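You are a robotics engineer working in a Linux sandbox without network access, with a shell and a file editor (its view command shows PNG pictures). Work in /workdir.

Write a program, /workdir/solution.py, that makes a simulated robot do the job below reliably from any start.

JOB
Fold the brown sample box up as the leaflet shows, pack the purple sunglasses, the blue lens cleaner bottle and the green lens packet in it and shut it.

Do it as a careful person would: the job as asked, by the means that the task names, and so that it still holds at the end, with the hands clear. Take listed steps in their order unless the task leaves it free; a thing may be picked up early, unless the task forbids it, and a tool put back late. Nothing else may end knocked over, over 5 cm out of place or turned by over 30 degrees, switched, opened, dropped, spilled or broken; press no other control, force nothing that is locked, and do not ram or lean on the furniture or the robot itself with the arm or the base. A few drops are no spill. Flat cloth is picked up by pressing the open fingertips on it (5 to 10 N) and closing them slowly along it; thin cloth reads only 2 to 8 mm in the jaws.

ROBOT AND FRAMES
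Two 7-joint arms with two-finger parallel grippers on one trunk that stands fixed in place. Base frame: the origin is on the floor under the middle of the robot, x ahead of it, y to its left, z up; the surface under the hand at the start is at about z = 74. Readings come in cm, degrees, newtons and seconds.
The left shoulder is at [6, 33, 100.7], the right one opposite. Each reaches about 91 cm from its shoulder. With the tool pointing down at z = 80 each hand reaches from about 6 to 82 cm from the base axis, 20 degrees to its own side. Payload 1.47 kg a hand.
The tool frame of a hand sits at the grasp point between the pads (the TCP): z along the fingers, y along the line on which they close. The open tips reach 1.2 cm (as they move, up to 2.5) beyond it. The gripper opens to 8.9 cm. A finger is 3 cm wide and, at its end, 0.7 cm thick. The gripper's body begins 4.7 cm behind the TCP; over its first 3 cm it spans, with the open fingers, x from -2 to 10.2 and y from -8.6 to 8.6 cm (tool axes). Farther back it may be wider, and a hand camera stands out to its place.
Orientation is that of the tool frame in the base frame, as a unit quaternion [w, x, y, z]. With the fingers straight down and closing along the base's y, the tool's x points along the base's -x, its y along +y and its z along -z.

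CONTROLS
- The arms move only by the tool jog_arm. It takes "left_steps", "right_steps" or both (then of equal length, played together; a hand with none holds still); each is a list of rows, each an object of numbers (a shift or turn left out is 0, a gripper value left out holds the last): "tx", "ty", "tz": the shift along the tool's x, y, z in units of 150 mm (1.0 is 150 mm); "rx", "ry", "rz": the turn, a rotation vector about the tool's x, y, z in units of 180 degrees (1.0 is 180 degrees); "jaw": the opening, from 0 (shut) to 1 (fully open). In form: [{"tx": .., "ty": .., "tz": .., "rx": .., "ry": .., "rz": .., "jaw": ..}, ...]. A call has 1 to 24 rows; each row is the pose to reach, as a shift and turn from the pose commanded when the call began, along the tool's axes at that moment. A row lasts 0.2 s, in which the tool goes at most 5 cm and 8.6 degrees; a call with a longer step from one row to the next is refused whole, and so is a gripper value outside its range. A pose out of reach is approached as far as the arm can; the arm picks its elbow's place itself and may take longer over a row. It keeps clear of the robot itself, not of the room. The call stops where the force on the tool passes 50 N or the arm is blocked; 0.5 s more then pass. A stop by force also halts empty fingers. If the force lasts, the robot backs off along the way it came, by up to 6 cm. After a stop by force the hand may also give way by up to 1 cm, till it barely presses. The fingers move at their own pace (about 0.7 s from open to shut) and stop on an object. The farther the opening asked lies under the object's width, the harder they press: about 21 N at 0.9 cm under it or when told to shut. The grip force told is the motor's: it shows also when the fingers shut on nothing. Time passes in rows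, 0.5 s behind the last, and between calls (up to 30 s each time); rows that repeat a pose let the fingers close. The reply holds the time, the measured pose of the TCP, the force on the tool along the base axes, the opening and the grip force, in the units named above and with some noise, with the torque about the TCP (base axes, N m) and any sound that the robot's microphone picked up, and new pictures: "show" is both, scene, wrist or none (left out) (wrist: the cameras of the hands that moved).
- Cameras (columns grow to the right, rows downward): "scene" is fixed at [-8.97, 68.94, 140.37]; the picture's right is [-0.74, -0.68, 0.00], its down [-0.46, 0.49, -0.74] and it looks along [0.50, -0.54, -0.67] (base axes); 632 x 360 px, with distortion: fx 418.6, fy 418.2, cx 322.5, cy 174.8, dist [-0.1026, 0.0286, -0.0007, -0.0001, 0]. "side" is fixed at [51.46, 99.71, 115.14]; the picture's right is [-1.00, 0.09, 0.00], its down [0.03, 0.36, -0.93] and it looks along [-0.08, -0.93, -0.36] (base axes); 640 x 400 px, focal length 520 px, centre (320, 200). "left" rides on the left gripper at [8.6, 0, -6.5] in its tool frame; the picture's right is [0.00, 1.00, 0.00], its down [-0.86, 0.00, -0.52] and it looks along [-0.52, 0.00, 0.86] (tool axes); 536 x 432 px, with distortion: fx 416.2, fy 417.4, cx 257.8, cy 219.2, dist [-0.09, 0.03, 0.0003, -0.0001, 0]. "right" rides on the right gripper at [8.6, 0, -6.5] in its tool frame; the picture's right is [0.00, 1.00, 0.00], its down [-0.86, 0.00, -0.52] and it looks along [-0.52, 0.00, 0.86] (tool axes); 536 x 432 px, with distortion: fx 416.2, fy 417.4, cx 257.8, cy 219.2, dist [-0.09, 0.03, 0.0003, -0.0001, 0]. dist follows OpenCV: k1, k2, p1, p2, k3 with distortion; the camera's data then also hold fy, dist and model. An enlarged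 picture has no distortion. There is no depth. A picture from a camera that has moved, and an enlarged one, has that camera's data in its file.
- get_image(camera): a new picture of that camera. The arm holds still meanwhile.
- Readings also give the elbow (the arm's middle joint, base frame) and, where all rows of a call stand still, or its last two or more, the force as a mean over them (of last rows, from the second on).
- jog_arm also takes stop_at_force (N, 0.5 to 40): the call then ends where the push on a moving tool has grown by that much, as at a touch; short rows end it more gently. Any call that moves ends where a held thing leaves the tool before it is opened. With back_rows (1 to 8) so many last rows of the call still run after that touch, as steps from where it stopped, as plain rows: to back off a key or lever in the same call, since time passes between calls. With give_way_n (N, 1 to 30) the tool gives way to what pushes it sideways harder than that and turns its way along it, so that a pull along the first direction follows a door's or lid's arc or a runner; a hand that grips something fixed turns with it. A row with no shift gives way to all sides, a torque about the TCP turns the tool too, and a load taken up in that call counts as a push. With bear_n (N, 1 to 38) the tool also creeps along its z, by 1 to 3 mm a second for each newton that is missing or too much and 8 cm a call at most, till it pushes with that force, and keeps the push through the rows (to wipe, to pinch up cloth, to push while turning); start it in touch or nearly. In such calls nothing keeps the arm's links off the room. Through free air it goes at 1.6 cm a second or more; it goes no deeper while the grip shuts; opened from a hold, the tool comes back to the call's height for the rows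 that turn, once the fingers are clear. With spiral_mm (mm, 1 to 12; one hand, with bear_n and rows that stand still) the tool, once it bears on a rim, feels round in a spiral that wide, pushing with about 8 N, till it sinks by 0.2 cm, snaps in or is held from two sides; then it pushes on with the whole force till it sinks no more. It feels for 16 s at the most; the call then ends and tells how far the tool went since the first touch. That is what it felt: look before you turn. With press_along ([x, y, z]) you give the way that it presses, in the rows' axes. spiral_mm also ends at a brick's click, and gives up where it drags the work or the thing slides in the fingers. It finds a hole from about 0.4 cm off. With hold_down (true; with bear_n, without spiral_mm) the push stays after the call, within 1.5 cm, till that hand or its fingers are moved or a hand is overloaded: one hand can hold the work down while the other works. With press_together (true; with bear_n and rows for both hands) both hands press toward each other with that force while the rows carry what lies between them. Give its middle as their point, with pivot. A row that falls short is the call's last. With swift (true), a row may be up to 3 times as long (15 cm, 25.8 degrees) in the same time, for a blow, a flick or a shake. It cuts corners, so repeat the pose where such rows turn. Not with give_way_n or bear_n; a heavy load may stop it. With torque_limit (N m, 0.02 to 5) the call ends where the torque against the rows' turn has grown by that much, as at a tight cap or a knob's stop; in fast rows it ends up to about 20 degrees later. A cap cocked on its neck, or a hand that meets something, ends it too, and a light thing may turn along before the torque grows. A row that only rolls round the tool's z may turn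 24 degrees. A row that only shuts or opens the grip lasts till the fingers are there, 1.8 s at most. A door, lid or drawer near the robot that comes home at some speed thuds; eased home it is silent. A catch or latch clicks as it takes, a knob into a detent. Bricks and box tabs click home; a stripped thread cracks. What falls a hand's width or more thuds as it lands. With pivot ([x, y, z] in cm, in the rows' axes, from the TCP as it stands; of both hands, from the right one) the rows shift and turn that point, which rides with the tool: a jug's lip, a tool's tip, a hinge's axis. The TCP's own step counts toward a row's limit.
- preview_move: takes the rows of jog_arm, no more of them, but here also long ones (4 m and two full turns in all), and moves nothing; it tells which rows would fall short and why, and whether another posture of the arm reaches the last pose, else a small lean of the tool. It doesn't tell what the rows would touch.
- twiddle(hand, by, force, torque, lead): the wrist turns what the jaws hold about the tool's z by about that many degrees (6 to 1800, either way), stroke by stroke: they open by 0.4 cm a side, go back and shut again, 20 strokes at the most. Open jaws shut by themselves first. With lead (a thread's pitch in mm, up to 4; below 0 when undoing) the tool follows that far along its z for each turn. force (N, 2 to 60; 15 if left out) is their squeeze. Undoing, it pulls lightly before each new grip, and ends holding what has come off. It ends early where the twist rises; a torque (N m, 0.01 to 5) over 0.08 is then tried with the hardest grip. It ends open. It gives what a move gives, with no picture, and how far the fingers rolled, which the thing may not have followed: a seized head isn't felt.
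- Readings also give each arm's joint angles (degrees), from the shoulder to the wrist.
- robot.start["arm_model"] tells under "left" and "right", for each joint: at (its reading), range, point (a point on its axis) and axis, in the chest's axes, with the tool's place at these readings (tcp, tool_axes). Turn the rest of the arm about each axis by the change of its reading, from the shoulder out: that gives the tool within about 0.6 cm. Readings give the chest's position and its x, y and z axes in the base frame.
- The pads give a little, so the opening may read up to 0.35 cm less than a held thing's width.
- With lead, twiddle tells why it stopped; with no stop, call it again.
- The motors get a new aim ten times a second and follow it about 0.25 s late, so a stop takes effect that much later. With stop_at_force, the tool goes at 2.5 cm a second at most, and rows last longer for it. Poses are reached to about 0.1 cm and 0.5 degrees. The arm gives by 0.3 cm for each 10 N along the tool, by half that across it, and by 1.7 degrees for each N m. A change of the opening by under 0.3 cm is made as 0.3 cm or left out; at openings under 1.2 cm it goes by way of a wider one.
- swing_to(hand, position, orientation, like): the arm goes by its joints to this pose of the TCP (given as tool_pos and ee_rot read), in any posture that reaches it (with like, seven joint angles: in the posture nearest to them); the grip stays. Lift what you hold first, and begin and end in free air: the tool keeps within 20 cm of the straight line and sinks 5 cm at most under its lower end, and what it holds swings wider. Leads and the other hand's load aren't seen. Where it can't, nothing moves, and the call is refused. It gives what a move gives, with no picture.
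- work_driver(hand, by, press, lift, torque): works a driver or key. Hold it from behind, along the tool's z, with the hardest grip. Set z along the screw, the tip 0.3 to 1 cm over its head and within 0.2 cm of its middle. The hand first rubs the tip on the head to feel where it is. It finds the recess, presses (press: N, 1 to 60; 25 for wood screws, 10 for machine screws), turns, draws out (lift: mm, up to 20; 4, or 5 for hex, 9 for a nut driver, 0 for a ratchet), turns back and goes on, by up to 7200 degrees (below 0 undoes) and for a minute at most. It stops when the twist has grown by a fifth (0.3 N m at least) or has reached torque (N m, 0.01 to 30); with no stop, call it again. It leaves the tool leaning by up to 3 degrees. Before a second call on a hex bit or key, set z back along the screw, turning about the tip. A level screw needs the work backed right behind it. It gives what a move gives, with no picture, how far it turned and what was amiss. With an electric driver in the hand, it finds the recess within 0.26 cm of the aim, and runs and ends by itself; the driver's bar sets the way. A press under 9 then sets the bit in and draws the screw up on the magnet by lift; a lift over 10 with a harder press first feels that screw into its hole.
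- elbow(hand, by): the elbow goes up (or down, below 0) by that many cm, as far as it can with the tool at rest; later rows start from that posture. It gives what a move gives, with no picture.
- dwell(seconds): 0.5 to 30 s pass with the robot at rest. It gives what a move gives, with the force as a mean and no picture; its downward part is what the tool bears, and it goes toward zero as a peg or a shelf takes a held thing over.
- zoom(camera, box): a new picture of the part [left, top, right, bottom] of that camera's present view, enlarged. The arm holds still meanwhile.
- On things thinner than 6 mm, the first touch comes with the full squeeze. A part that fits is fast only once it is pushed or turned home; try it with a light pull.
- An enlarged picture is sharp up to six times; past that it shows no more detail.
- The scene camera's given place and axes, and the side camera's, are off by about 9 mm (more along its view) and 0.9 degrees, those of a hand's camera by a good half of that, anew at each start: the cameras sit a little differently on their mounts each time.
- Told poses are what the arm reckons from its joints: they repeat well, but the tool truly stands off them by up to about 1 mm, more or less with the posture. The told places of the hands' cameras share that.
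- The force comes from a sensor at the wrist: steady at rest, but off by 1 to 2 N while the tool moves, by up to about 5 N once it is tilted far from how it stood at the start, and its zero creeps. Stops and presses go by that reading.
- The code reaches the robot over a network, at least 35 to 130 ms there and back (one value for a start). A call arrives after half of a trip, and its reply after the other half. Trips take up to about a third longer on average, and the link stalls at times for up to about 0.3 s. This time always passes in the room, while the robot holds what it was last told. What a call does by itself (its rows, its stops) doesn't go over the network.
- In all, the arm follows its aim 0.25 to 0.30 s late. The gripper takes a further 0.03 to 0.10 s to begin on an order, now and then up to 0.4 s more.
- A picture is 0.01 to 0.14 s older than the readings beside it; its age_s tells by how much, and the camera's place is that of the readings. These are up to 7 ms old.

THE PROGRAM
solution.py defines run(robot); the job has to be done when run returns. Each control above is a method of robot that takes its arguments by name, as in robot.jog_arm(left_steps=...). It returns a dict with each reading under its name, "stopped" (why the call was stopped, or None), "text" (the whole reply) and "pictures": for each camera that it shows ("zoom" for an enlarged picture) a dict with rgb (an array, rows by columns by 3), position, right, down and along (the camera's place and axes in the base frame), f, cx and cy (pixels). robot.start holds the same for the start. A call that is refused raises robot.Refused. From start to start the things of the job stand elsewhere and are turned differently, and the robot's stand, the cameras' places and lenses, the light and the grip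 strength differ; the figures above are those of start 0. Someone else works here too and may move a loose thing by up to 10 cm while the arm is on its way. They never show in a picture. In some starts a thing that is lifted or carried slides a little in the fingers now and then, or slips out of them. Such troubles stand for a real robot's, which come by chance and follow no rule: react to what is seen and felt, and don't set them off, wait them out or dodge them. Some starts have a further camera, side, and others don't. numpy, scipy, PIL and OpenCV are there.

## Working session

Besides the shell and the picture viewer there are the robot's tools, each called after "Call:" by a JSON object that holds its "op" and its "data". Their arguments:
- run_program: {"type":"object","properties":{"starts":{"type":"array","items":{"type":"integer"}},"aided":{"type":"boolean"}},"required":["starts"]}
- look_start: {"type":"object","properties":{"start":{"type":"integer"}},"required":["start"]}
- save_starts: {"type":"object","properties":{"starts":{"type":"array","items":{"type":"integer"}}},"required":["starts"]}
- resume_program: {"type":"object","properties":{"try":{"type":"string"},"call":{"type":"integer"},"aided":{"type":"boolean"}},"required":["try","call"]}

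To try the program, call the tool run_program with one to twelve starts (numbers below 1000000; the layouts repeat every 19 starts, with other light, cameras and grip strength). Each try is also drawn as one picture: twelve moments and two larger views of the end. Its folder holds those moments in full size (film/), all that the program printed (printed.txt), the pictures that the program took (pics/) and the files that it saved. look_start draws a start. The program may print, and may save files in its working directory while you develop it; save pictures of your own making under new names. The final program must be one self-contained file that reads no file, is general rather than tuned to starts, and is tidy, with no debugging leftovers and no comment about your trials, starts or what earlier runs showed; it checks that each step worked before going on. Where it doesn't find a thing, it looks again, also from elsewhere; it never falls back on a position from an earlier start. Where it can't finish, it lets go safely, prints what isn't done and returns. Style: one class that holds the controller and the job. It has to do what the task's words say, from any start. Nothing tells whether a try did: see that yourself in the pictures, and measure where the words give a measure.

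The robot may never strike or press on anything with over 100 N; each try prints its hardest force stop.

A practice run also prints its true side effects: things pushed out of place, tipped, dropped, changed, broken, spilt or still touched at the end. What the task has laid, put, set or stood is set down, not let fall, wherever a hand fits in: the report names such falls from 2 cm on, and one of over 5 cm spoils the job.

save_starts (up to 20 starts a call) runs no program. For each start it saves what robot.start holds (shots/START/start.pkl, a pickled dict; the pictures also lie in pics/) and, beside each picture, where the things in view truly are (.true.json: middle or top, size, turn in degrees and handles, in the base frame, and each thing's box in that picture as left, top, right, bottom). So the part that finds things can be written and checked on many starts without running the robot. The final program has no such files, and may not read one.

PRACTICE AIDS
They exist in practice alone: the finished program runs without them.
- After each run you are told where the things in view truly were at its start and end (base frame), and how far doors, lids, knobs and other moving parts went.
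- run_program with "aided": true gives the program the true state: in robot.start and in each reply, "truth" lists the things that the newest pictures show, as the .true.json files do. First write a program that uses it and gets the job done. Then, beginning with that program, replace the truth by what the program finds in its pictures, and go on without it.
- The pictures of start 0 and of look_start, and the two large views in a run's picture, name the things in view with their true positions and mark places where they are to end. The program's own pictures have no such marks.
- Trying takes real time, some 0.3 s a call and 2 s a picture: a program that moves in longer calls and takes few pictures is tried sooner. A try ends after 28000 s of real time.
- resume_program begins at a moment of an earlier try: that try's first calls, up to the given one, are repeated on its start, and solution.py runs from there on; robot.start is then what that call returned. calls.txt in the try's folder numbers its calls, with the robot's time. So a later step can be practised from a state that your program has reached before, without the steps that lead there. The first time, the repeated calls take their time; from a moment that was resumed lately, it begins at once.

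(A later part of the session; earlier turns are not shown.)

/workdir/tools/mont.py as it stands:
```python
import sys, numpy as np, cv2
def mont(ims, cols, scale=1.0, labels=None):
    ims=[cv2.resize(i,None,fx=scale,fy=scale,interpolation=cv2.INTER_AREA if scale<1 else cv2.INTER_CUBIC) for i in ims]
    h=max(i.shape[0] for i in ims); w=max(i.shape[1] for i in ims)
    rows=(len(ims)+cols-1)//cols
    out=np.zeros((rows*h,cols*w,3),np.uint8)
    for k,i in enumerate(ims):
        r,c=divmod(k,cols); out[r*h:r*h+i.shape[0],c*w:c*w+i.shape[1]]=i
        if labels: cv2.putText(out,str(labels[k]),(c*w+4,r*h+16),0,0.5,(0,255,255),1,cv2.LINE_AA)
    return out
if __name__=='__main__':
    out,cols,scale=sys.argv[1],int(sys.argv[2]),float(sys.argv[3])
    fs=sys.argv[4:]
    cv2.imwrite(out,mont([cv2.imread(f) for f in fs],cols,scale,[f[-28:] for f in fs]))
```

Call:
{"op": "run_program", "data": {"starts": [0], "aided": true}}

```text
start 0: the program ran to its end; ended at 5 s after 12 calls; force stops 0; side effects: none; picture: runs/002_start0/film.png
truly, at the start (base frame, cm): brown sample box middle [40.6, 20.2, 74.1], turned 11.0 degrees; purple sunglasses middle [34.0, -14.5, 76.3], turned 34.0 degrees; brown sample box inside top [40.5, 20.3, 74.3], turned 11.0 degrees; blue lens cleaner bottle middle [34.9, -24.1, 75.6], turned 38.0 degrees; green lens packet middle [42.0, -19.4, 75.4], turned 29.0 degrees; purple sunglasses inner arm middle [33.2, -13.9, 75.2], turned to -0.0 degrees (shut 0.0, open 86.0); purple sunglasses outer arm middle [33.7, -13.6, 74.8], turned to 0.6 degrees (shut 0.0, open 86.0); goods tray middle [36.7, -18.7, 74.5], turned 34.0 degrees; brown sample box back wall middle [38.7, 29.7, 74.1], turned to -0.0 degrees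 (shut 90.0, open 0.0); brown sample box front wall middle [42.4, 10.7, 74.1], turned to -0.0 degrees (shut 90.0, open 0.0); brown sample box right side middle [51.8, 22.4, 74.1], turned to 0.0 degrees (shut 90.0, open 0.0); brown sample box left side middle [29.4, 18.0, 74.1], turned to 0.0 degrees (shut 90.0, open 0.0); brown sample box wall top middle [42.9, 8.1, 74.1], turned to -0.0 degrees (shut 90.0, open 0.0); brown sample box right back ear middle [49.9, 31.8, 74.1], turned to 0.0 degrees (shut 90.0, open 0.0); brown sample box right front ear middle [53.7, 12.6, 74.1], turned to -0.0 degrees (shut 90.0, open 0.0); brown sample box inner wall middle [43.4, 5.6, 74.1], turned to 0.0 degrees (shut 90.0, open 0.0)
truly, at the end (base frame, cm): brown sample box middle [40.6, 20.2, 74.1], turned 11.0 degrees; purple sunglasses middle [34.0, -14.5, 76.3], turned 34.0 degrees; brown sample box inside top [40.5, 20.3, 74.3], turned 11.0 degrees; blue lens cleaner bottle middle [34.9, -24.1, 75.6], turned 38.0 degrees; green lens packet middle [42.0, -19.4, 75.4], turned 29.0 degrees; purple sunglasses inner arm middle [33.2, -13.9, 75.2], turned to -0.0 degrees (shut 0.0, open 86.0); purple sunglasses outer arm middle [33.7, -13.6, 74.8], turned to 0.6 degrees (shut 0.0, open 86.0); goods tray middle [36.7, -18.7, 74.5], turned 34.0 degrees; brown sample box back wall middle [38.7, 29.7, 74.1], turned to -0.0 degrees (shut 90.0, open 0.0); brown sample box right back ear middle [49.9, 31.8, 74.1], turned to 0.0 degrees (shut 90.0, open 0.0); brown sample box right side middle [51.8, 22.4, 74.1], turned to 0.0 degrees (shut 90.0, open 0.0); brown sample box inner wall middle [43.4, 5.6, 74.1], turned to 0.0 degrees (shut 90.0, open 0.0); brown sample box left back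 ear middle [27.5, 27.4, 74.1], turned to 0.0 degrees (shut 90.0, open 0.0); brown sample box left side middle [29.4, 18.0, 74.1], turned to 0.0 degrees (shut 90.0, open 0.0); brown sample box lid middle [37.0, 38.6, 74.1], turned to 0.0 degrees (shut 90.0, open 0.0); brown sample box front wall middle [42.4, 10.7, 74.1], turned to -0.0 degrees (shut 90.0, open 0.0)
truly, parts that move: purple sunglasses inner arm turns from 0 (shut) to 86 (open) degrees: -0 at the start, -0 to -0 on the way, -0 at the end; purple sunglasses outer arm turns from 0 (shut) to 86 (open) degrees: 0.6 at the start, 0.6 to 0.6 on the way, 0.6 at the end; brown sample box back wall turns from 90 (shut) to 0 (open) degrees: -0 at the start, -0 to -0 on the way, -0 at the end; brown sample box front wall turns from 90 (shut) to 0 (open) degrees: -0 at the start, -0 to -0 on the way, -0 at the end; brown sample box right side turns from 90 (shut) to 0 (open) degrees: 0 at the start, 0 to 0 on the way, 0 at the end; brown sample box left side turns from 90 (shut) to 0 (open) degrees: 0 at the start, 0 to 0 on the way, 0 at the end; brown sample box wall top turns from 90 (shut) to 0 (open) degrees: -0 at the start, -0 to -0 on the way, -0 at the end; brown sample box right back ear turns from 90 (shut) to 0 (open) degrees: 0 at the start, 0 to 0 on the way, 0 at the end
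['Refused', '__class__', '__copy__', '__deepcopy__', '__delattr__', '__dict__', '__dir__', '__doc__', '__eq__', '__firstlineno__', '__format__', '__ge__', '__getattr__', '__getattribute__', '__getstate__', '__gt__', '__hash__', '__init__', '__init_subclass__', '__le__', '__lt__', '__module__', '__ne__', '__new__', '__reduce__', '__reduce_ex__', '__repr__', '__setattr__', '__sizeof__', '__static_attributes__', '__str__', '__subclasshook__', '__weakref__', '_answer', '_n', 'start']
[
{
"name": "brown sample box",
"centre": [
40.6,
20.2,
74.1
],
"size": [
18.3,
14.8,
0.3
],
"yaw": 11.0,
"tilt": 0,
"foot_top_z": [
74.0,
74.3
]
},
{
"name": "purple sunglasses",
"centre": [
34.0,
-1
clock: 1.5
left_tool_pos: [44.95, -0.03, 108.0]
left_ee_rot: [0.269, 0.001, 0.963, 0.0]
left_contact_force: [0.1, 0.1, 0.1]
left_wrist_torque: [-0.02, 0.02, -0.02]
left_width: 8.88
left_grasp_force: 0.1
left_joint angles: [34.0, -10.4, 13.5, 118.3, -25.6, 52.7, -120.1]
left_elbow: [5.09, 32.1, 130.39]
right_tool_pos: [36.32, -14.4, 107.82]
right_ee_rot: [-0.001, -0.001, 1.0, 0.0]
right_contact_force: [0.1, 0.0, 0.0]
right_wrist_torque: [0.0, 0.02, 0.0]
right_width: 8.88
right_grasp_force: 0.0
right_joint angles: [60.0, -26.1, -22.2, 121.6, -9.6, 82.9, -139.1]
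right_elbow: [3.4, -41.4, 129.2]
chest position: [0.01, 0.01, 100.69]
chest axes: [[1.0, -0.0001, 0.0], [0.0001, 1.0, 0.0], [0.0, 0.0, 1.0]]
clock: 4.1
left_tool_pos: [39.98, 25.02, 112.06]
left_ee_rot: [-0.258, 0.002, 0.966, -0.001]
left_contact_force: [0.1, -0.1, 0.7]
left_wrist_torque: [0.02, -0.03, -0.01]
left_width: 8.88
left_grasp_force: 0.0
left_joint angles: [16.8, 1.5, -7.6, 89.3, 5.5, 118.8, -169.7]
left_elbow: [11.91, 31.9, 129.91]
right_tool_pos: [36.33, -14.36, 107.82]
right_ee_rot: [-0.001, -0.001, 1.0, 0.0]
right_contact_force: [0.0, 0.2, 0.2]
right_wrist_torque: [-0.02, 0.01, 0.0]
right_width: 8.88
right_grasp_force: 0.0
right_joint angles: [60.0, -26.1, -22.2, 121.6, -9.6, 82.9, -139.1]
right_elbow: [3.48, -41.4, 129.21]
chest position: [0.01, 0.02, 100.69]
chest axes: [[1.0, 0.0001, 0.0], [-0.0001, 1.0, 0.0], [0.0, 0.0, 1.0]]
```

```bash
cd /workdir/runs/002_start0; ls . pics film; cat calls.txt; python3 - <<'E'
import cv2,numpy as np,pickle
o=pickle.load(open('out.pkl','rb'))
for n in ['leaf','top']:
    print(o[n+'00']['rgb'].shape,{k:v for k,v in o[n+'00'].items() if k!='rgb'})
    im=np.vstack([np.hstack([cv2.imread(f'{n}{i}{j}.png') for i in range(2)]) for j in range(2)])
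    if n=='leaf': im=im[::-1,::-1]
    cv2.imwrite(f'/workdir/tmp/{n}.png',im)
E
```

```text
.:
calls.txt
film
film.png
leaf.png
leaf00.png
leaf01.png
leaf10.png
leaf11.png
out.pkl
pics
printed.txt
solution.py
top.png
top00.png
top01.png
top10.png
top11.png

film:
00_0s.png
01_0s.png
02_0s.png
03_0s.png
04_0s.png
05_0s.png
06_5s.png
07_5s.png
08_5s.png
09_5s.png
10_5s.png
11_5s.png

pics:
000_left.json
000_left.png
000_right.json
000_right.png
000_scene.json
000_scene.png
000_side.json
000_side.png
002_left.json
002_left.png
003_zoom.json
003_zoom.png
004_zoom.json
004_zoom.png
005_zoom.json
005_zoom.png
006_zoom.json
006_zoom.png
008_left.json
008_left.png
009_zoom.json
009_zoom.png
010_zoom.json
010_zoom.png
011_zoom.json
011_zoom.png
012_zoom.json
012_zoom.png
1 1.5 s swing_to
2 1.6 s get_image
3 1.7 s zoom
4 1.8 s zoom
5 1.9 s zoom
6 2.0 s zoom
7 4.1 s swing_to
8 4.2 s get_image
9 4.3 s zoom
10 4.4 s zoom
11 4.5 s zoom
12 4.6 s zoom
(434, 536, 3) {'position': array([3.4190e+01, 4.0000e-02, 1.0899e+02]), 'right': array([2.e-03, 1.e+00, 9.e-04]), 'down': array([ 0.4629, -0.0017,  0.8864]), 'along': array([ 0.8863, -0.0014, -0.4629]), 'f': 791.6, 'cx': 516.0, 'cy': 438.7, 'age_s': 0.041}
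(434, 536, 3) {'position': array([ 35.74,  25.09, 121.88]), 'right': array([ 0.0015,  1.    , -0.001 ]), 'down': array([ 0.9998, -0.0015,  0.0198]), 'along': array([ 0.0198, -0.0011, -0.9998]), 'f': 791.6, 'cx': 516.0, 'cy': 438.7, 'age_s': 0.027}
```

View /workdir/tmp/leaf.png

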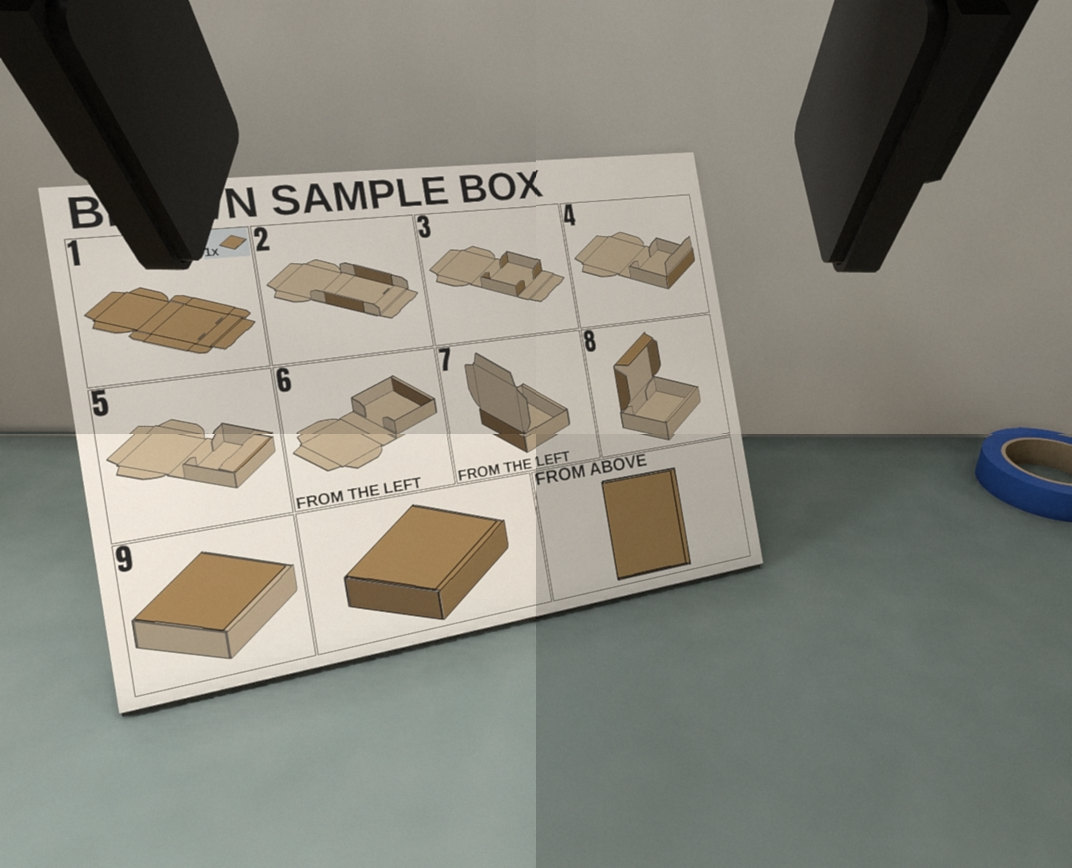

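View /workdir/tmp/top.png

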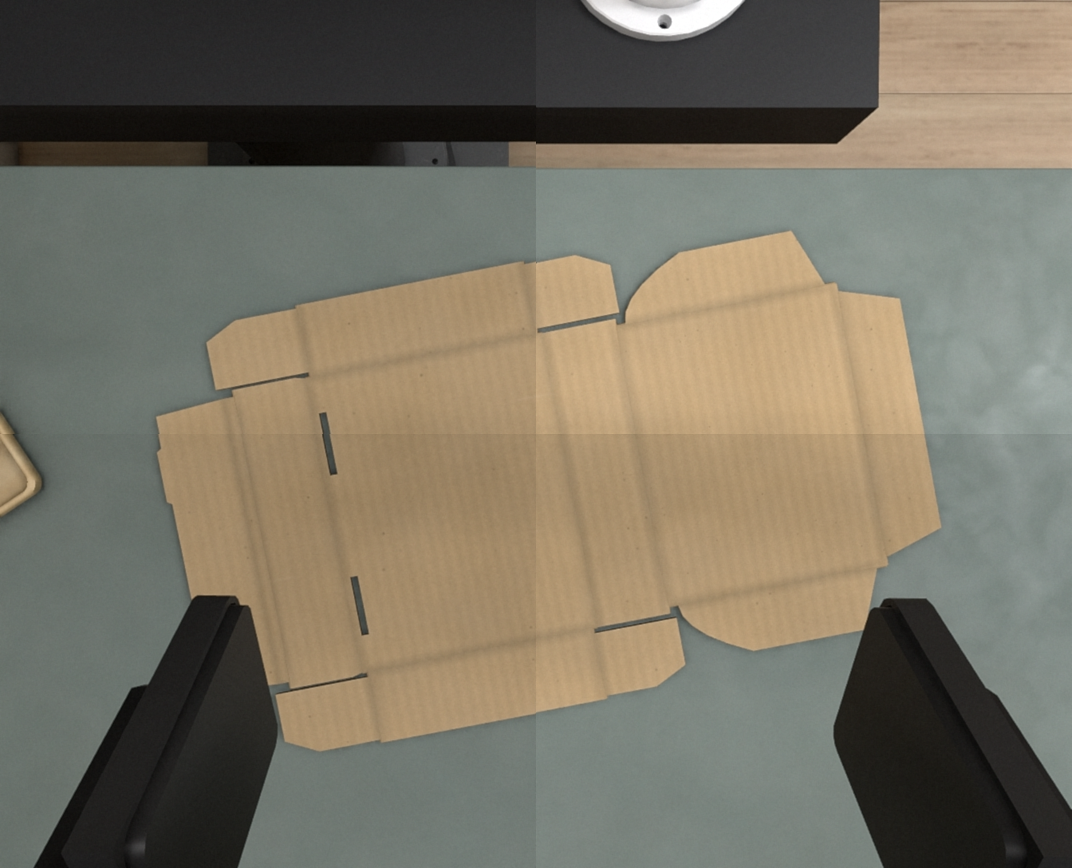

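```bash
cd /workdir; cat > solution.py <<'E'
import numpy as np, cv2, pickle, json
from scipy.spatial.transform import Rotation as Rot

def quat(R):
    q=Rot.from_matrix(R).as_quat(); return [q[3],q[0],q[1],q[2]]
def frame(z,x):
    z=np.array(z,float); z/=np.linalg.norm(z); x=np.array(x,float); x-=z*(x@z); x/=np.linalg.norm(x)
    return np.stack([x,np.cross(z,x),z],1)
def run(robot):
    out={}
    def shot(name,cam,box=None):
        r=robot.get_image(camera=cam) if box is None else robot.zoom(camera=cam,box=box)
        for k,p in r['pictures'].items():
            out[name]=p
        out[name+'_truth']=r.get('truth')
        return r
    a=np.radians(30)
    r=robot.swing_to(hand='left',position=[45,0,108],orientation=quat(frame([np.cos(a)*0.6,0,-0.85],[-1,0,0])))
    for k,(u,v) in enumerate([(170,320),(340,290),(495,270),(635,258),(190,455),(365,425),(517,402),(657,385),(215,605)]):
        u=(1072-u)/2; v=(868-v)/2
        shot(f'leaf{k}','left',[int(u-45),int(v-36),int(u+45),int(v+36)])
    r=robot.swing_to(hand='right',position=[36,-25,105],orientation=quat(frame([0,0,-1],[-1,0,0])))
    k=0
    for (x,y) in [(44,8),(44,22),(42,36),(40,48)]:
        r=robot.swing_to(hand='left',position=[x+5,y,98],orientation=quat(frame([-0.52,0,-0.86],[-1,0,0])))
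        shot(f'top{k}','left')
        for i in range(2):
            for j in range(2):
                shot(f'top{k}_{i}{j}','left',[268*i,216*j,268*i+268,216*j+216])
        k+=1
    pickle.dump(out,open('out.pkl','wb'))
E
```

```text
(no output)
```

Call:
{"op": "run_program", "data": {"starts": [0], "aided": true}}

```text
start 0: the program ran to its end; ended at 12 s after 35 calls; force stops 0; side effects: none; picture: runs/003_start0/film.png
truly, at the start (base frame, cm): brown sample box middle [40.6, 20.2, 74.1], turned 11.0 degrees; purple sunglasses middle [34.0, -14.5, 76.3], turned 34.0 degrees; brown sample box inside top [40.5, 20.3, 74.3], turned 11.0 degrees; blue lens cleaner bottle middle [34.9, -24.1, 75.6], turned 38.0 degrees; green lens packet middle [42.0, -19.4, 75.4], turned 29.0 degrees; purple sunglasses inner arm middle [33.2, -13.9, 75.2], turned to -0.0 degrees (shut 0.0, open 86.0); purple sunglasses outer arm middle [33.7, -13.6, 74.8], turned to 0.6 degrees (shut 0.0, open 86.0); goods tray middle [36.7, -18.7, 74.5], turned 34.0 degrees; brown sample box back wall middle [38.7, 29.7, 74.1], turned to -0.0 degrees (shut 90.0, open 0.0); brown sample box front wall middle [42.4, 10.7, 74.1], turned to -0.0 degrees (shut 90.0, open 0.0); brown sample box right side middle [51.8, 22.4, 74.1], turned to 0.0 degrees (shut 90.0, open 0.0); brown sample box left side middle [29.4, 18.0, 74.1], turned to 0.0 degrees (shut 90.0, open 0.0); brown sample box wall top middle [42.9, 8.1, 74.1], turned to -0.0 degrees (shut 90.0, open 0.0); brown sample box right back ear middle [49.9, 31.8, 74.1], turned to 0.0 degrees (shut 90.0, open 0.0); brown sample box right front ear middle [53.7, 12.6, 74.1], turned to -0.0 degrees (shut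 90.0, open 0.0); brown sample box inner wall middle [43.4, 5.6, 74.1], turned to 0.0 degrees (shut 90.0, open 0.0)
truly, at the end (base frame, cm): brown sample box middle [40.6, 20.2, 74.1], turned 11.0 degrees; purple sunglasses middle [34.0, -14.5, 76.3], turned 34.0 degrees; brown sample box inside top [40.5, 20.3, 74.3], turned 11.0 degrees; blue lens cleaner bottle middle [34.9, -24.1, 75.6], turned 38.0 degrees; green lens packet middle [42.0, -19.4, 75.4], turned 29.0 degrees; brown sample box right lid wing middle [47.1, 40.9, 74.1], turned to 0.0 degrees (shut 90.0, open 0.0); brown sample box lid flap middle [35.3, 47.2, 74.1], turned to 0.0 degrees (shut 90.0, open 0.0); brown sample box lid middle [37.0, 38.6, 74.1], turned to 0.0 degrees (shut 90.0, open 0.0); brown sample box right back ear middle [49.9, 31.8, 74.1], turned to 0.0 degrees (shut 90.0, open 0.0); brown sample box back wall middle [38.7, 29.7, 74.1], turned to -0.0 degrees (shut 90.0, open 0.0); brown sample box left lid wing middle [26.7, 36.9, 74.1], turned to 0.0 degrees (shut 90.0, open 0.0); purple sunglasses inner arm middle [33.2, -13.9, 75.2], turned to -0.0 degrees (shut 0.0, open 86.0); goods tray middle [36.7, -18.7, 74.5], turned 34.0 degrees; purple sunglasses outer arm middle [33.7, -13.6, 74.8], turned to 0.6 degrees (shut 0.0, open 86.0); brown sample box right side middle [51.8, 22.4, 74.1], turned to 0.0 degrees (shut 90.0, open 0.0); brown sample box left back ear middle [27.5, 27.4, 74.1], turned to 0.0 degrees (shut 90.0, open 0.0)
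truly, parts that move: purple sunglasses inner arm turns from 0 (shut) to 86 (open) degrees: -0 at the start, -0 to -0 on the way, -0 at the end; purple sunglasses outer arm turns from 0 (shut) to 86 (open) degrees: 0.6 at the start, 0.6 to 0.6 on the way, 0.6 at the end; brown sample box back wall turns from 90 (shut) to 0 (open) degrees: -0 at the start, -0 to -0 on the way, -0 at the end; brown sample box front wall turns from 90 (shut) to 0 (open) degrees: -0 at the start, -0 to -0 on the way, -0 at the end; brown sample box right side turns from 90 (shut) to 0 (open) degrees: 0 at the start, 0 to 0 on the way, 0 at the end; brown sample box left side turns from 90 (shut) to 0 (open) degrees: 0 at the start, 0 to 0 on the way, 0 at the end; brown sample box wall top turns from 90 (shut) to 0 (open) degrees: -0 at the start, -0 to -0 on the way, -0 at the end; brown sample box right back ear turns from 90 (shut) to 0 (open) degrees: 0 at the start, 0 to 0 on the way, 0 at the end
```

```bash
cd /workdir/runs/003_start0; python3 - <<'E'
import cv2,numpy as np,pickle,sys
sys.path.insert(0,'/workdir/tools')
from mont import mont
o=pickle.load(open('out.pkl','rb'))
cv2.imwrite('/workdir/tmp/leaf.png',mont([o[f'leaf{k}']['rgb'][::-1,::-1,::-1] for k in range(9)],3,0.9))
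T={}
for k,v in o.items():
    if k.endswith('truth'):
        for t in v: T[t['name']]=t
c=np.array(T['brown sample box']['centre']); a=np.radians(11.0)
R=np.array([[np.cos(a),-np.sin(a),0],[np.sin(a),np.cos(a),0],[0,0,1]])
for n,t in T.items():
    if 'pivot' in t and 'box' in n:
        print(n[17:],'centre',((t['centre']-c)@R).round(2),'pivot',((t['pivot']-c)@R).round(2),'axis',(t['axis']@R).round(1),'handles',[((h-c)@R).round(2) for h in t.get('handles',[])],t['shut_open'])
# rectify
S=25
xs=np.arange(-16,16,1/S); ys=np.arange(-20,32,1/S)
Y,X=np.meshgrid(ys,xs)
P=np.stack([X,Y,np.zeros_like(X)+0.2],-1)@R.T+c
acc=np.zeros(X.shape+(3,)); best=np.full(X.shape,-1e9)
for k in range(4):
  for ij in ['00','10']:
    p=o[f'top{k}_{ij}']
    d=P-p['position']; z=d@p['along']; u=p['f']*(d@p['right'])/z+p['cx']; v=p['f']*(d@p['down'])/z+p['cy']
    im=cv2.remap(p['rgb'],u.astype('f4'),v.astype('f4'),cv2.INTER_LINEAR)
    ok=(u>0)&(v>0)&(u<535)&(v<433)
    sc=np.where(ok,-np.abs(d@p['right']),-1e9)
    m=sc>best; acc[m]=im[m]; best[m]=sc[m]
  for ij in ['01','11']:
    p=o[f'top{k}_{ij}']
    d=P-p['position']; z=d@p['along']; u=p['f']*(d@p['right'])/z+p['cx']; v=p['f']*(d@p['down'])/z+p['cy']
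    im=cv2.remap(p['rgb'],u.astype('f4'),v.astype('f4'),cv2.INTER_LINEAR)
    ok=(u>0)&(v>0)&(u<535)&(v<433)
    sc=np.where(ok,-np.abs(d@p['right']),-1e9)
    m=sc>best; acc[m]=im[m]; best[m]=sc[m]
im=acc.astype('u1')[:,:,::-1].copy()
cv2.imwrite('/workdir/tmp/top.png',im)
E
```

```text
inner wall centre [ -0.04 -14.87   0.  ] pivot [-1.000e-02 -1.263e+01  0.000e+00] axis [-1.  0.  0.] handles [array([ 1.00e-02, -1.62e+01,  0.00e+00])] [90.0, 0.0]
wall top centre [ -0.05 -12.32   0.  ] pivot [  0.03 -11.92   0.  ] axis [-1.  0.  0.] handles [] [90.0, 0.0]
front wall centre [-0.05 -9.67  0.  ] pivot [-0.02 -7.43  0.  ] axis [-1.  0.  0.] handles [] [90.0, 0.0]
right front ear centre [11.41 -9.96  0.  ] pivot [11.45 -7.12  0.  ] axis [-1.  0.  0.] handles [array([ 10.99, -12.12,   0.  ])] [90.0, 0.0]
left front ear centre [-11.42 -10.01   0.  ] pivot [-11.47  -7.14   0.  ] axis [-1.  0.  0.] handles [array([-10.52, -12.22,   0.  ])] [90.0, 0.0]
right side centre [11.41  0.02  0.  ] pivot [ 9.06 -0.03  0.  ] axis [-0. -1.  0.] handles [] [90.0, 0.0]
left side centre [-11.41  -0.02   0.  ] pivot [-9.18 -0.05  0.  ] axis [0. 1. 0.] handles [] [90.0, 0.0]
right back ear centre [11.34  9.61  0.  ] pivot [11.45  7.04  0.  ] axis [ 1. -0.  0.] handles [array([10.9 , 11.53,  0.  ])] [90.0, 0.0]
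back wall centre [-0.05  9.69  0.  ] pivot [-0.1   7.35  0.  ] axis [ 1. -0.  0.] handles [] [90.0, 0.0]
right lid wing centre [10.33 19.08  0.  ] pivot [ 8.65 18.8   0.  ] axis [-0. -1.  0.] handles [array([11.56, 20.16,  0.  ])] [90.0, 0.0]
lid centre [-0.02 18.75  0.  ] pivot [-0.03 11.92  0.  ] axis [ 1. -0.  0.] handles [] [90.0, 0.0]
lid flap centre [-0.05 27.52  0.  ] pivot [-0.1  25.69  0.  ] axis [ 1. -0.  0.] handles [array([-0.06, 28.54,  0.  ])] [90.0, 0.0]
left lid wing centre [-10.46  19.05   0.  ] pivot [-8.77 18.82  0.  ] axis [0. 1. 0.] handles [array([-11.68,  20.1 ,   0.  ])] [90.0, 0.0]
left back ear centre [-11.49   9.57   0.  ] pivot [-11.47   7.02   0.  ] axis [ 1. -0.  0.] handles [array([-10.5 ,  11.51,   0.  ])] [90.0, 0.0]
```

View /workdir/tmp/leaf.png

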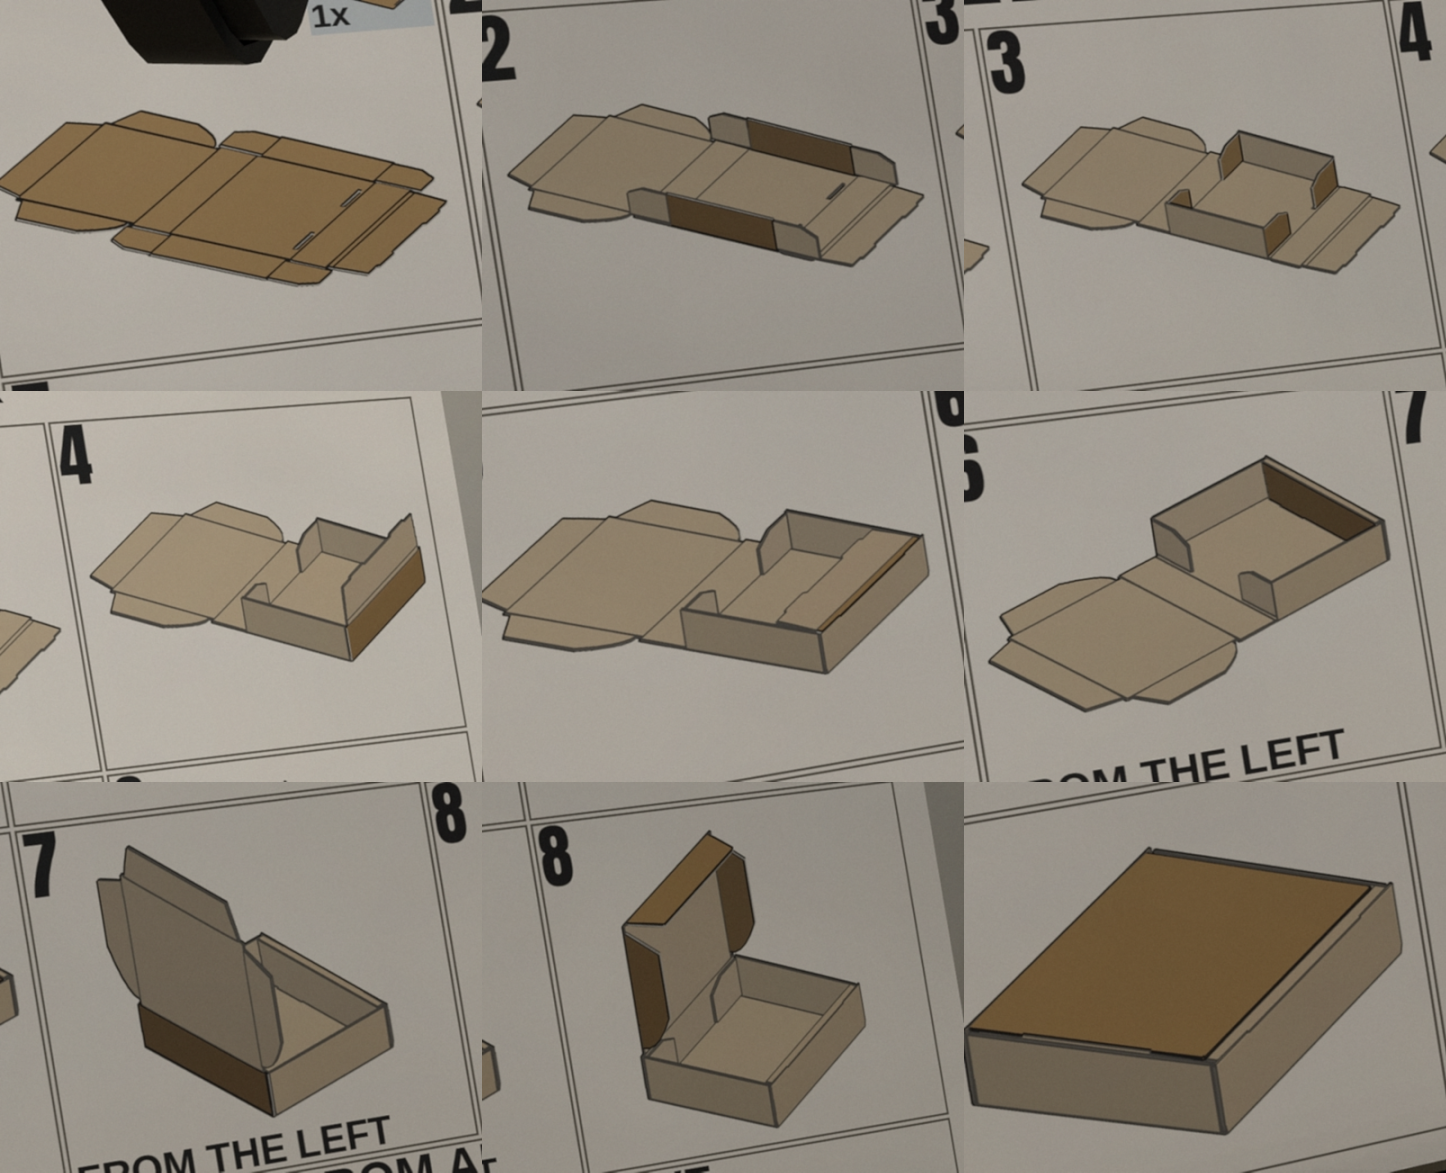

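View /workdir/tmp/top.png

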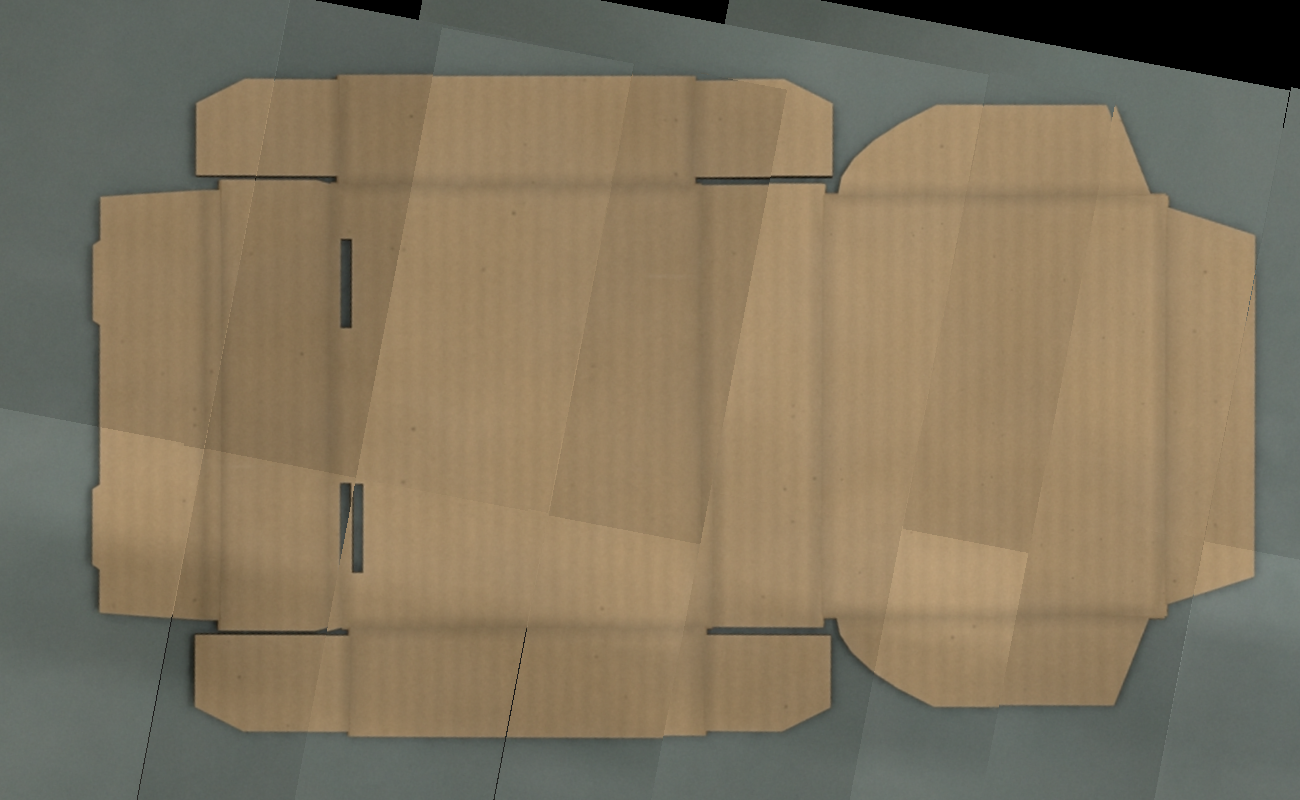

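```bash
cd /workdir; mkdir -p dev; cat > dev/lib.py <<'E'
import numpy as np, cv2, pickle, json
from scipy.spatial.transform import Rotation as Rot, Slerp
np.set_printoptions(precision=2,suppress=True,linewidth=160)
def quat(R):
    q=Rot.from_matrix(R).as_quat(); return [q[3],q[0],q[1],q[2]]
def unquat(q):
    return Rot.from_quat([q[1],q[2],q[3],q[0]]).as_matrix()
def frame(z,x):
    z=np.array(z,float); z/=np.linalg.norm(z); x=np.array(x,float); x-=z*(x@z); x/=np.linalg.norm(x)
    return np.stack([x,np.cross(z,x),z],1)
def rot(axis,deg):
    a=np.array(axis,float); return Rot.from_rotvec(a/np.linalg.norm(a)*np.radians(deg)).as_matrix()
def V(*a): return np.array(a,float)
class Dev:
    def __init__(s,robot):
        s.r=robot; s.last=robot.start; s.out={}; s.cmd={}; s.T={}; s.n=0; s.pics=[]
        s.take(robot.start)
        for h in ('left','right'): s.sync(h)
    def take(s,r):
        s.last=r
        for t in r.get('truth') or []: s.T[t['name'].replace('brown sample box ','')]=dict(t,clock=r.get('clock'))
        return r
    def meas(s,h): return np.array(s.last[h+'_tool_pos'],float),unquat(s.last[h+'_ee_rot'])
    def sync(s,h): s.cmd[h]=s.meas(h)
    def force(s,h): return np.array(s.last[h+'_contact_force'])
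    def swing(s,h,p,R,like=None):
        kw={} if like is None else {'like':like}
        s.take(s.r.swing_to(hand=h,position=[float(v) for v in p],orientation=[float(v) for v in quat(R)],**kw)); s.cmd[h]=(np.array(p,float),R)
    def move(s,step=4.0,turn=7.5,**kw):
        """left/right: list of (p,R,jaw) waypoints; played together"""
        W={h:kw.pop(h) for h in ('left','right') if h in kw}
        W={h:(w if isinstance(w,list) else [w]) for h,w in W.items()}
        n=max(len(w) for w in W.values())
        rows={h:[] for h in W}; cur=dict(s.cmd)
        for i in range(n):
            k=1; tg={}
            for h,w in W.items():
                wp=w[min(i,len(w)-1)]; p=cur[h][0] if wp[0] is None else np.array(wp[0],float); R=cur[h][1] if wp[1] is None else wp[1]
                tg[h]=(p,R,wp[2] if len(wp)>2 else None)
                k=max(k,int(np.ceil(np.linalg.norm(p-cur[h][0])/step-1e-6)),int(np.ceil(np.degrees(Rot.from_matrix(cur[h][1].T@R).magnitude())/turn-1e-6)))
            for h,(p,R,j) in tg.items():
                rv=Rot.from_matrix(cur[h][1].T@R).as_rotvec()
                for a in np.arange(1,k+1)/k:
                    rows[h].append((cur[h][0]+(p-cur[h][0])*a,cur[h][1]@Rot.from_rotvec(rv*a).as_matrix(),j))
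                cur[h]=(p,R)
        N=len(next(iter(rows.values())))
        for i in range(0,N,24):
            a={}
            for h in rows:
                p0,R0=s.cmd[h]; L=[]
                for p,R,j in rows[h][i:i+24]:
                    t=R0.T@(p-p0)/15; rv=Rot.from_matrix(R0.T@R).as_rotvec()/np.pi
                    d=dict(zip(('tx','ty','tz','rx','ry','rz'),map(float,list(t)+list(rv))))
                    if j is not None: d['jaw']=float(j)
                    L.append(d)
                a[h+'_steps']=L
            r=s.take(s.r.jog_arm(**a,**kw))
            if r['stopped'] or 'bear_n' in kw:
                for h in rows: s.sync(h)
                if r['stopped']: return r
            else:
                for h in rows: s.cmd[h]=rows[h][min(i+23,N-1)][:2]
        return r
    def extra(s):
        keys=('clock','left_','right_','chest')
        return ' | '.join(l for l in s.last['text'].split('\n') if not l.startswith(keys))
    def log(s,tag,hs=('left','right')):
        o=f'{tag} t={s.last["clock"]}'
        for h in hs:
            p,R=s.meas(h)
            o+=f' {h[0].upper()} p={p} e={p-s.cmd[h][0]} a={np.degrees(Rot.from_matrix(R.T@s.cmd[h][1]).magnitude()):.1f} F={s.force(h)} w={s.last[h+"_width"]}'
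        print(o,s.extra())
    def shot(s,name,cam,box=None):
        r=s.take(s.r.get_image(camera=cam) if box is None else s.r.zoom(camera=cam,box=[int(v) for v in box]))
        p=next(iter(r['pictures'].values())); s.out[name]=p; s.pics.append(name)
        return p
    def save(s):
        pickle.dump(s.out,open('out.pkl','wb'))
E
cat > tools/mk.sh <<'E'
#!/bin/bash
cd /workdir; cat "$@" > solution.py; python3 -m py_compile solution.py
E
chmod +x tools/mk.sh
cat > tools/show.py <<'E'
import sys,pickle,cv2,glob,re
sys.path.insert(0,'/workdir/tools')
from mont import mont
run=sorted(glob.glob('/workdir/runs/*'))[-1] if sys.argv[1]=='-' else sorted(glob.glob(f'/workdir/runs/{sys.argv[1]}*'))[-1]
o=pickle.load(open(run+'/out.pkl','rb'))
pat=sys.argv[4] if len(sys.argv)>4 else '.'
ks=[k for k in o if isinstance(o[k],dict) and 'rgb' in o[k] and re.search(pat,k)]
print(run,ks)
cv2.imwrite('/workdir/tmp/v.png',mont([o[k]['rgb'][:,:,::-1] for k in ks],int(sys.argv[2]),float(sys.argv[3]),ks))
E
cat > dev/e1.py <<'E'
def run(robot):
    d=Dev(robot)
    D=frame([0,0,-1],[-1,0,0])
    d.swing('right',[36,-25,105],D)
    # tip extension against opening
    d.swing('left',[58,28,84],D); d.log('over',['left'])
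    for j in [1,0.8,0.6,0.4,0.2,0.1,0]:
        d.move(left=[(V(58,28,77.5),D,j)]*4); d.log(f'j{j} up',['left'])
        d.move(left=(V(58,28,74),D),step=0.15,stop_at_force=3); d.log(f'j{j} touch',['left'])
        d.take(robot.dwell(seconds=0.5)); d.log('  dwell',['left'])
    d.move(left=(V(50,15,95),D,1))
    # look at the left gripper with the right camera
    c=rot([0,1,0],0)
    for k,(j,a) in enumerate([(1,0),(0,0),(0.4,0),(0,90),(0.4,90)]):
        d.move(left=[(V(50,15,95),rot([0,0,1],a+90)@D,j)]*4)
        if k==0:
            d.swing('right',[50,-15,92],frame([0,np.cos(np.radians(31)),-np.sin(np.radians(31))],[0,0,1]) @ np.eye(3) if False else frame([0,0.857,-0.516],[0,-0.5,-0.8]))
        d.shot(f'g{k}','right')
        d.shot(f's{k}','side',[220,0,420,260])
    d.save()
E
tools/mk.sh dev/lib.py dev/e1.py
```

```text
(no output)
```

Call:
{"op": "run_program", "data": {"starts": [0]}}

```text
start 0: the program ran to its end; ended at 62 s after 40 calls; force stops 0; side effects: none; picture: runs/004_start0/film.png
truly, at the start (base frame, cm): brown sample box middle [40.6, 20.2, 74.1], turned 11.0 degrees; purple sunglasses middle [34.0, -14.5, 76.3], turned 34.0 degrees; brown sample box inside top [40.5, 20.3, 74.3], turned 11.0 degrees; blue lens cleaner bottle middle [34.9, -24.1, 75.6], turned 38.0 degrees; green lens packet middle [42.0, -19.4, 75.4], turned 29.0 degrees; purple sunglasses inner arm middle [33.2, -13.9, 75.2], turned to -0.0 degrees (shut 0.0, open 86.0); purple sunglasses outer arm middle [33.7, -13.6, 74.8], turned to 0.6 degrees (shut 0.0, open 86.0); goods tray middle [36.7, -18.7, 74.5], turned 34.0 degrees; brown sample box back wall middle [38.7, 29.7, 74.1], turned to -0.0 degrees (shut 90.0, open 0.0); brown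 sample box front wall middle [42.4, 10.7, 74.1], turned to -0.0 degrees (shut 90.0, open 0.0); brown sample box right side middle [51.8, 22.4, 74.1], turned to 0.0 degrees (shut 90.0, open 0.0); brown sample box left side middle [29.4, 18.0, 74.1], turned to 0.0 degrees (shut 90.0, open 0.0); brown sample box wall top middle [42.9, 8.1, 74.1], turned to -0.0 degrees (shut 90.0, open 0.0); brown sample box right back ear middle [49.9, 31.8, 74.1], turned to 0.0 degrees (shut 90.0, open 0.0); brown sample box right front ear middle [53.7, 12.6, 74.1], turned to -0.0 degrees (shut 90.0, open 0.0); brown sample box inner wall middle [43.4, 5.6, 74.1], turned to 0.0 degrees (shut 90.0, open 0.0)
truly, at the end (base frame, cm): brown sample box middle [40.6, 20.2, 74.1], turned 11.0 degrees; purple sunglasses middle [34.0, -14.5, 76.3], turned 34.0 degrees; brown sample box inside top [40.5, 20.3, 74.3], turned 11.0 degrees; blue lens cleaner bottle middle [34.9, -24.1, 75.6], turned 38.0 degrees; green lens packet middle [42.0, -19.4, 75.4], turned 29.0 degrees; brown sample box right front ear middle [53.7, 12.6, 74.1], turned to -0.0 degrees (shut 90.0, open 0.0); brown sample box right side middle [51.8, 22.4, 74.1], turned to 0.0 degrees (shut 90.0, open 0.0); goods tray middle [36.7, -18.7, 74.5], turned 34.0 degrees; brown sample box front wall middle [42.4, 10.7, 74.1], turned to -0.0 degrees (shut 90.0, open 0.0); brown sample box wall top middle [42.9, 8.1, 74.1], turned to -0.0 degrees (shut 90.0, open 0.0); brown sample box inner wall middle [43.4, 5.6, 74.1], turned to 0.0 degrees (shut 90.0, open 0.0); purple sunglasses outer arm middle [33.7, -13.6, 74.8], turned to 0.6 degrees (shut 0.0, open 86.0); purple sunglasses inner arm middle [33.2, -13.9, 75.2], turned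 to -0.0 degrees (shut 0.0, open 86.0); brown sample box right back ear middle [49.9, 31.8, 74.1], turned to 0.0 degrees (shut 90.0, open 0.0); brown sample box back wall middle [38.7, 29.7, 74.1], turned to -0.0 degrees (shut 90.0, open 0.0); brown sample box left front ear middle [31.3, 8.2, 74.1], turned to -0.0 degrees (shut 90.0, open 0.0)
truly, parts that move: purple sunglasses inner arm turns from 0 (shut) to 86 (open) degrees: -0 at the start, -0 to -0 on the way, -0 at the end; purple sunglasses outer arm turns from 0 (shut) to 86 (open) degrees: 0.6 at the start, 0.6 to 0.6 on the way, 0.6 at the end; brown sample box back wall turns from 90 (shut) to 0 (open) degrees: -0 at the start, -0 to -0 on the way, -0 at the end; brown sample box front wall turns from 90 (shut) to 0 (open) degrees: -0 at the start, -0 to -0 on the way, -0 at the end; brown sample box right side turns from 90 (shut) to 0 (open) degrees: 0 at the start, 0 to 0 on the way, 0 at the end; brown sample box left side turns from 90 (shut) to 0 (open) degrees: 0 at the start, 0 to 0 on the way, 0 at the end; brown sample box wall top turns from 90 (shut) to 0 (open) degrees: -0 at the start, -0 to -0 on the way, -0 at the end; brown sample box right back ear turns from 90 (shut) to 0 (open) degrees: 0 at the start, 0 to 0 on the way, 0 at the end
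the commanded pose now lies on the row's line, as far along as the tool got
  dwell t=26.7 L p=[58.03 28.01 76.53] e=[0. 0. 0.] a=0.0 F=[ 0.1 -0.1  0.6] w=3.61 hardest press of base, trunk or arm so far: 32 N | stops so far: 1
j0.2 up t=28.1 L p=[57.97 27.98 77.48] e=[-0.03 -0.02 -0.02] a=0.4 F=[0.3 0.3 0. ] w=1.79 left joints allow a turn about the tool's z of: [40.0, -360.0] | hardest press of base, trunk or arm so far: 32 N | stops so far: 1
j0.2 touch t=30.4 L p=[58.02 28.01 76.61] e=[0. 0. 0.] a=0.0 F=[ 0.  -0.1  0.8] w=1.79 left joints allow a turn about the tool's z of: [40.0, -360.0] | hardest press of base, trunk or arm so far: 32 N | stops so far: 1 | stopped in row 8 (left hand): the force on the tool changed by as much as was asked; the commanded pose now lies on the row's line, as far along as the tool got
  dwell t=31.4 L p=[58.01 28.02 76.61] e=[-0.01  0.01  0.  ] a=0.0 F=[0.1 0.  0.5] w=1.79 hardest press of base, trunk or arm so far: 32 N | stops so far: 1
j0.1 up t=32.9 L p=[58.01 27.97 77.49] e=[ 0.01 -0.03 -0.01] a=0.4 F=[-0.4  0.   0.3] w=0.81 left joints allow a turn about the tool's z of: [40.0, -360.0] | hardest press of base, trunk or arm so far: 32 N | stops so far: 1
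j0.1 touch t=35.1 L p=[57.96 27.96 76.59] e=[0. 0. 0.] a=0.0 F=[-0.2  0.   0.6] w=0.81 left joints allow a turn about the tool's z of: [40.0, -360.0] | hardest press of base, trunk or arm so far: 32 N | stops so far: 1 | stopped in row 8 (left hand): the force on the tool changed by as much as was asked; the commanded pose now lies on the row's line, as far along as the tool got
  dwell t=36.2 L p=[57.97 27.97 76.59] e=[0.01 0.01 0.  ] a=0.0 F=[ 0.1 -0.3  0.4] w=0.81 hardest press of base, trunk or arm so far: 32 N | stops so far: 1
j0 up t=37.6 L p=[58.   28.05 77.47] e=[ 0.    0.05 -0.03] a=0.5 F=[0.  0.  0.1] w=0.0 left joints allow a turn about the tool's z of: [40.0, -360.0] | hardest press of base, trunk or arm so far: 32 N | stops so far: 1
j0 touch t=40.0 L p=[58.02 28.05 76.52] e=[0. 0. 0.] a=0.0 F=[0.4 0.  0.4] w=0.0 left joints allow a turn about the tool's z of: [40.0, -360.0] | hardest press of base, trunk or arm so far: 32 N | stops so far: 1 | stopped in row 9 (left hand): the force on the tool changed by as much as was asked; the commanded pose now lies on the row's line, as far along as the tool got
  dwell t=41.1 L p=[58.02 28.07 76.52] e=[0.   0.02 0.  ] a=0.2 F=[0.2 0.2 0.1] w=0.0 hardest press of base, trunk or arm so far: 32 N | stops so far: 1
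```

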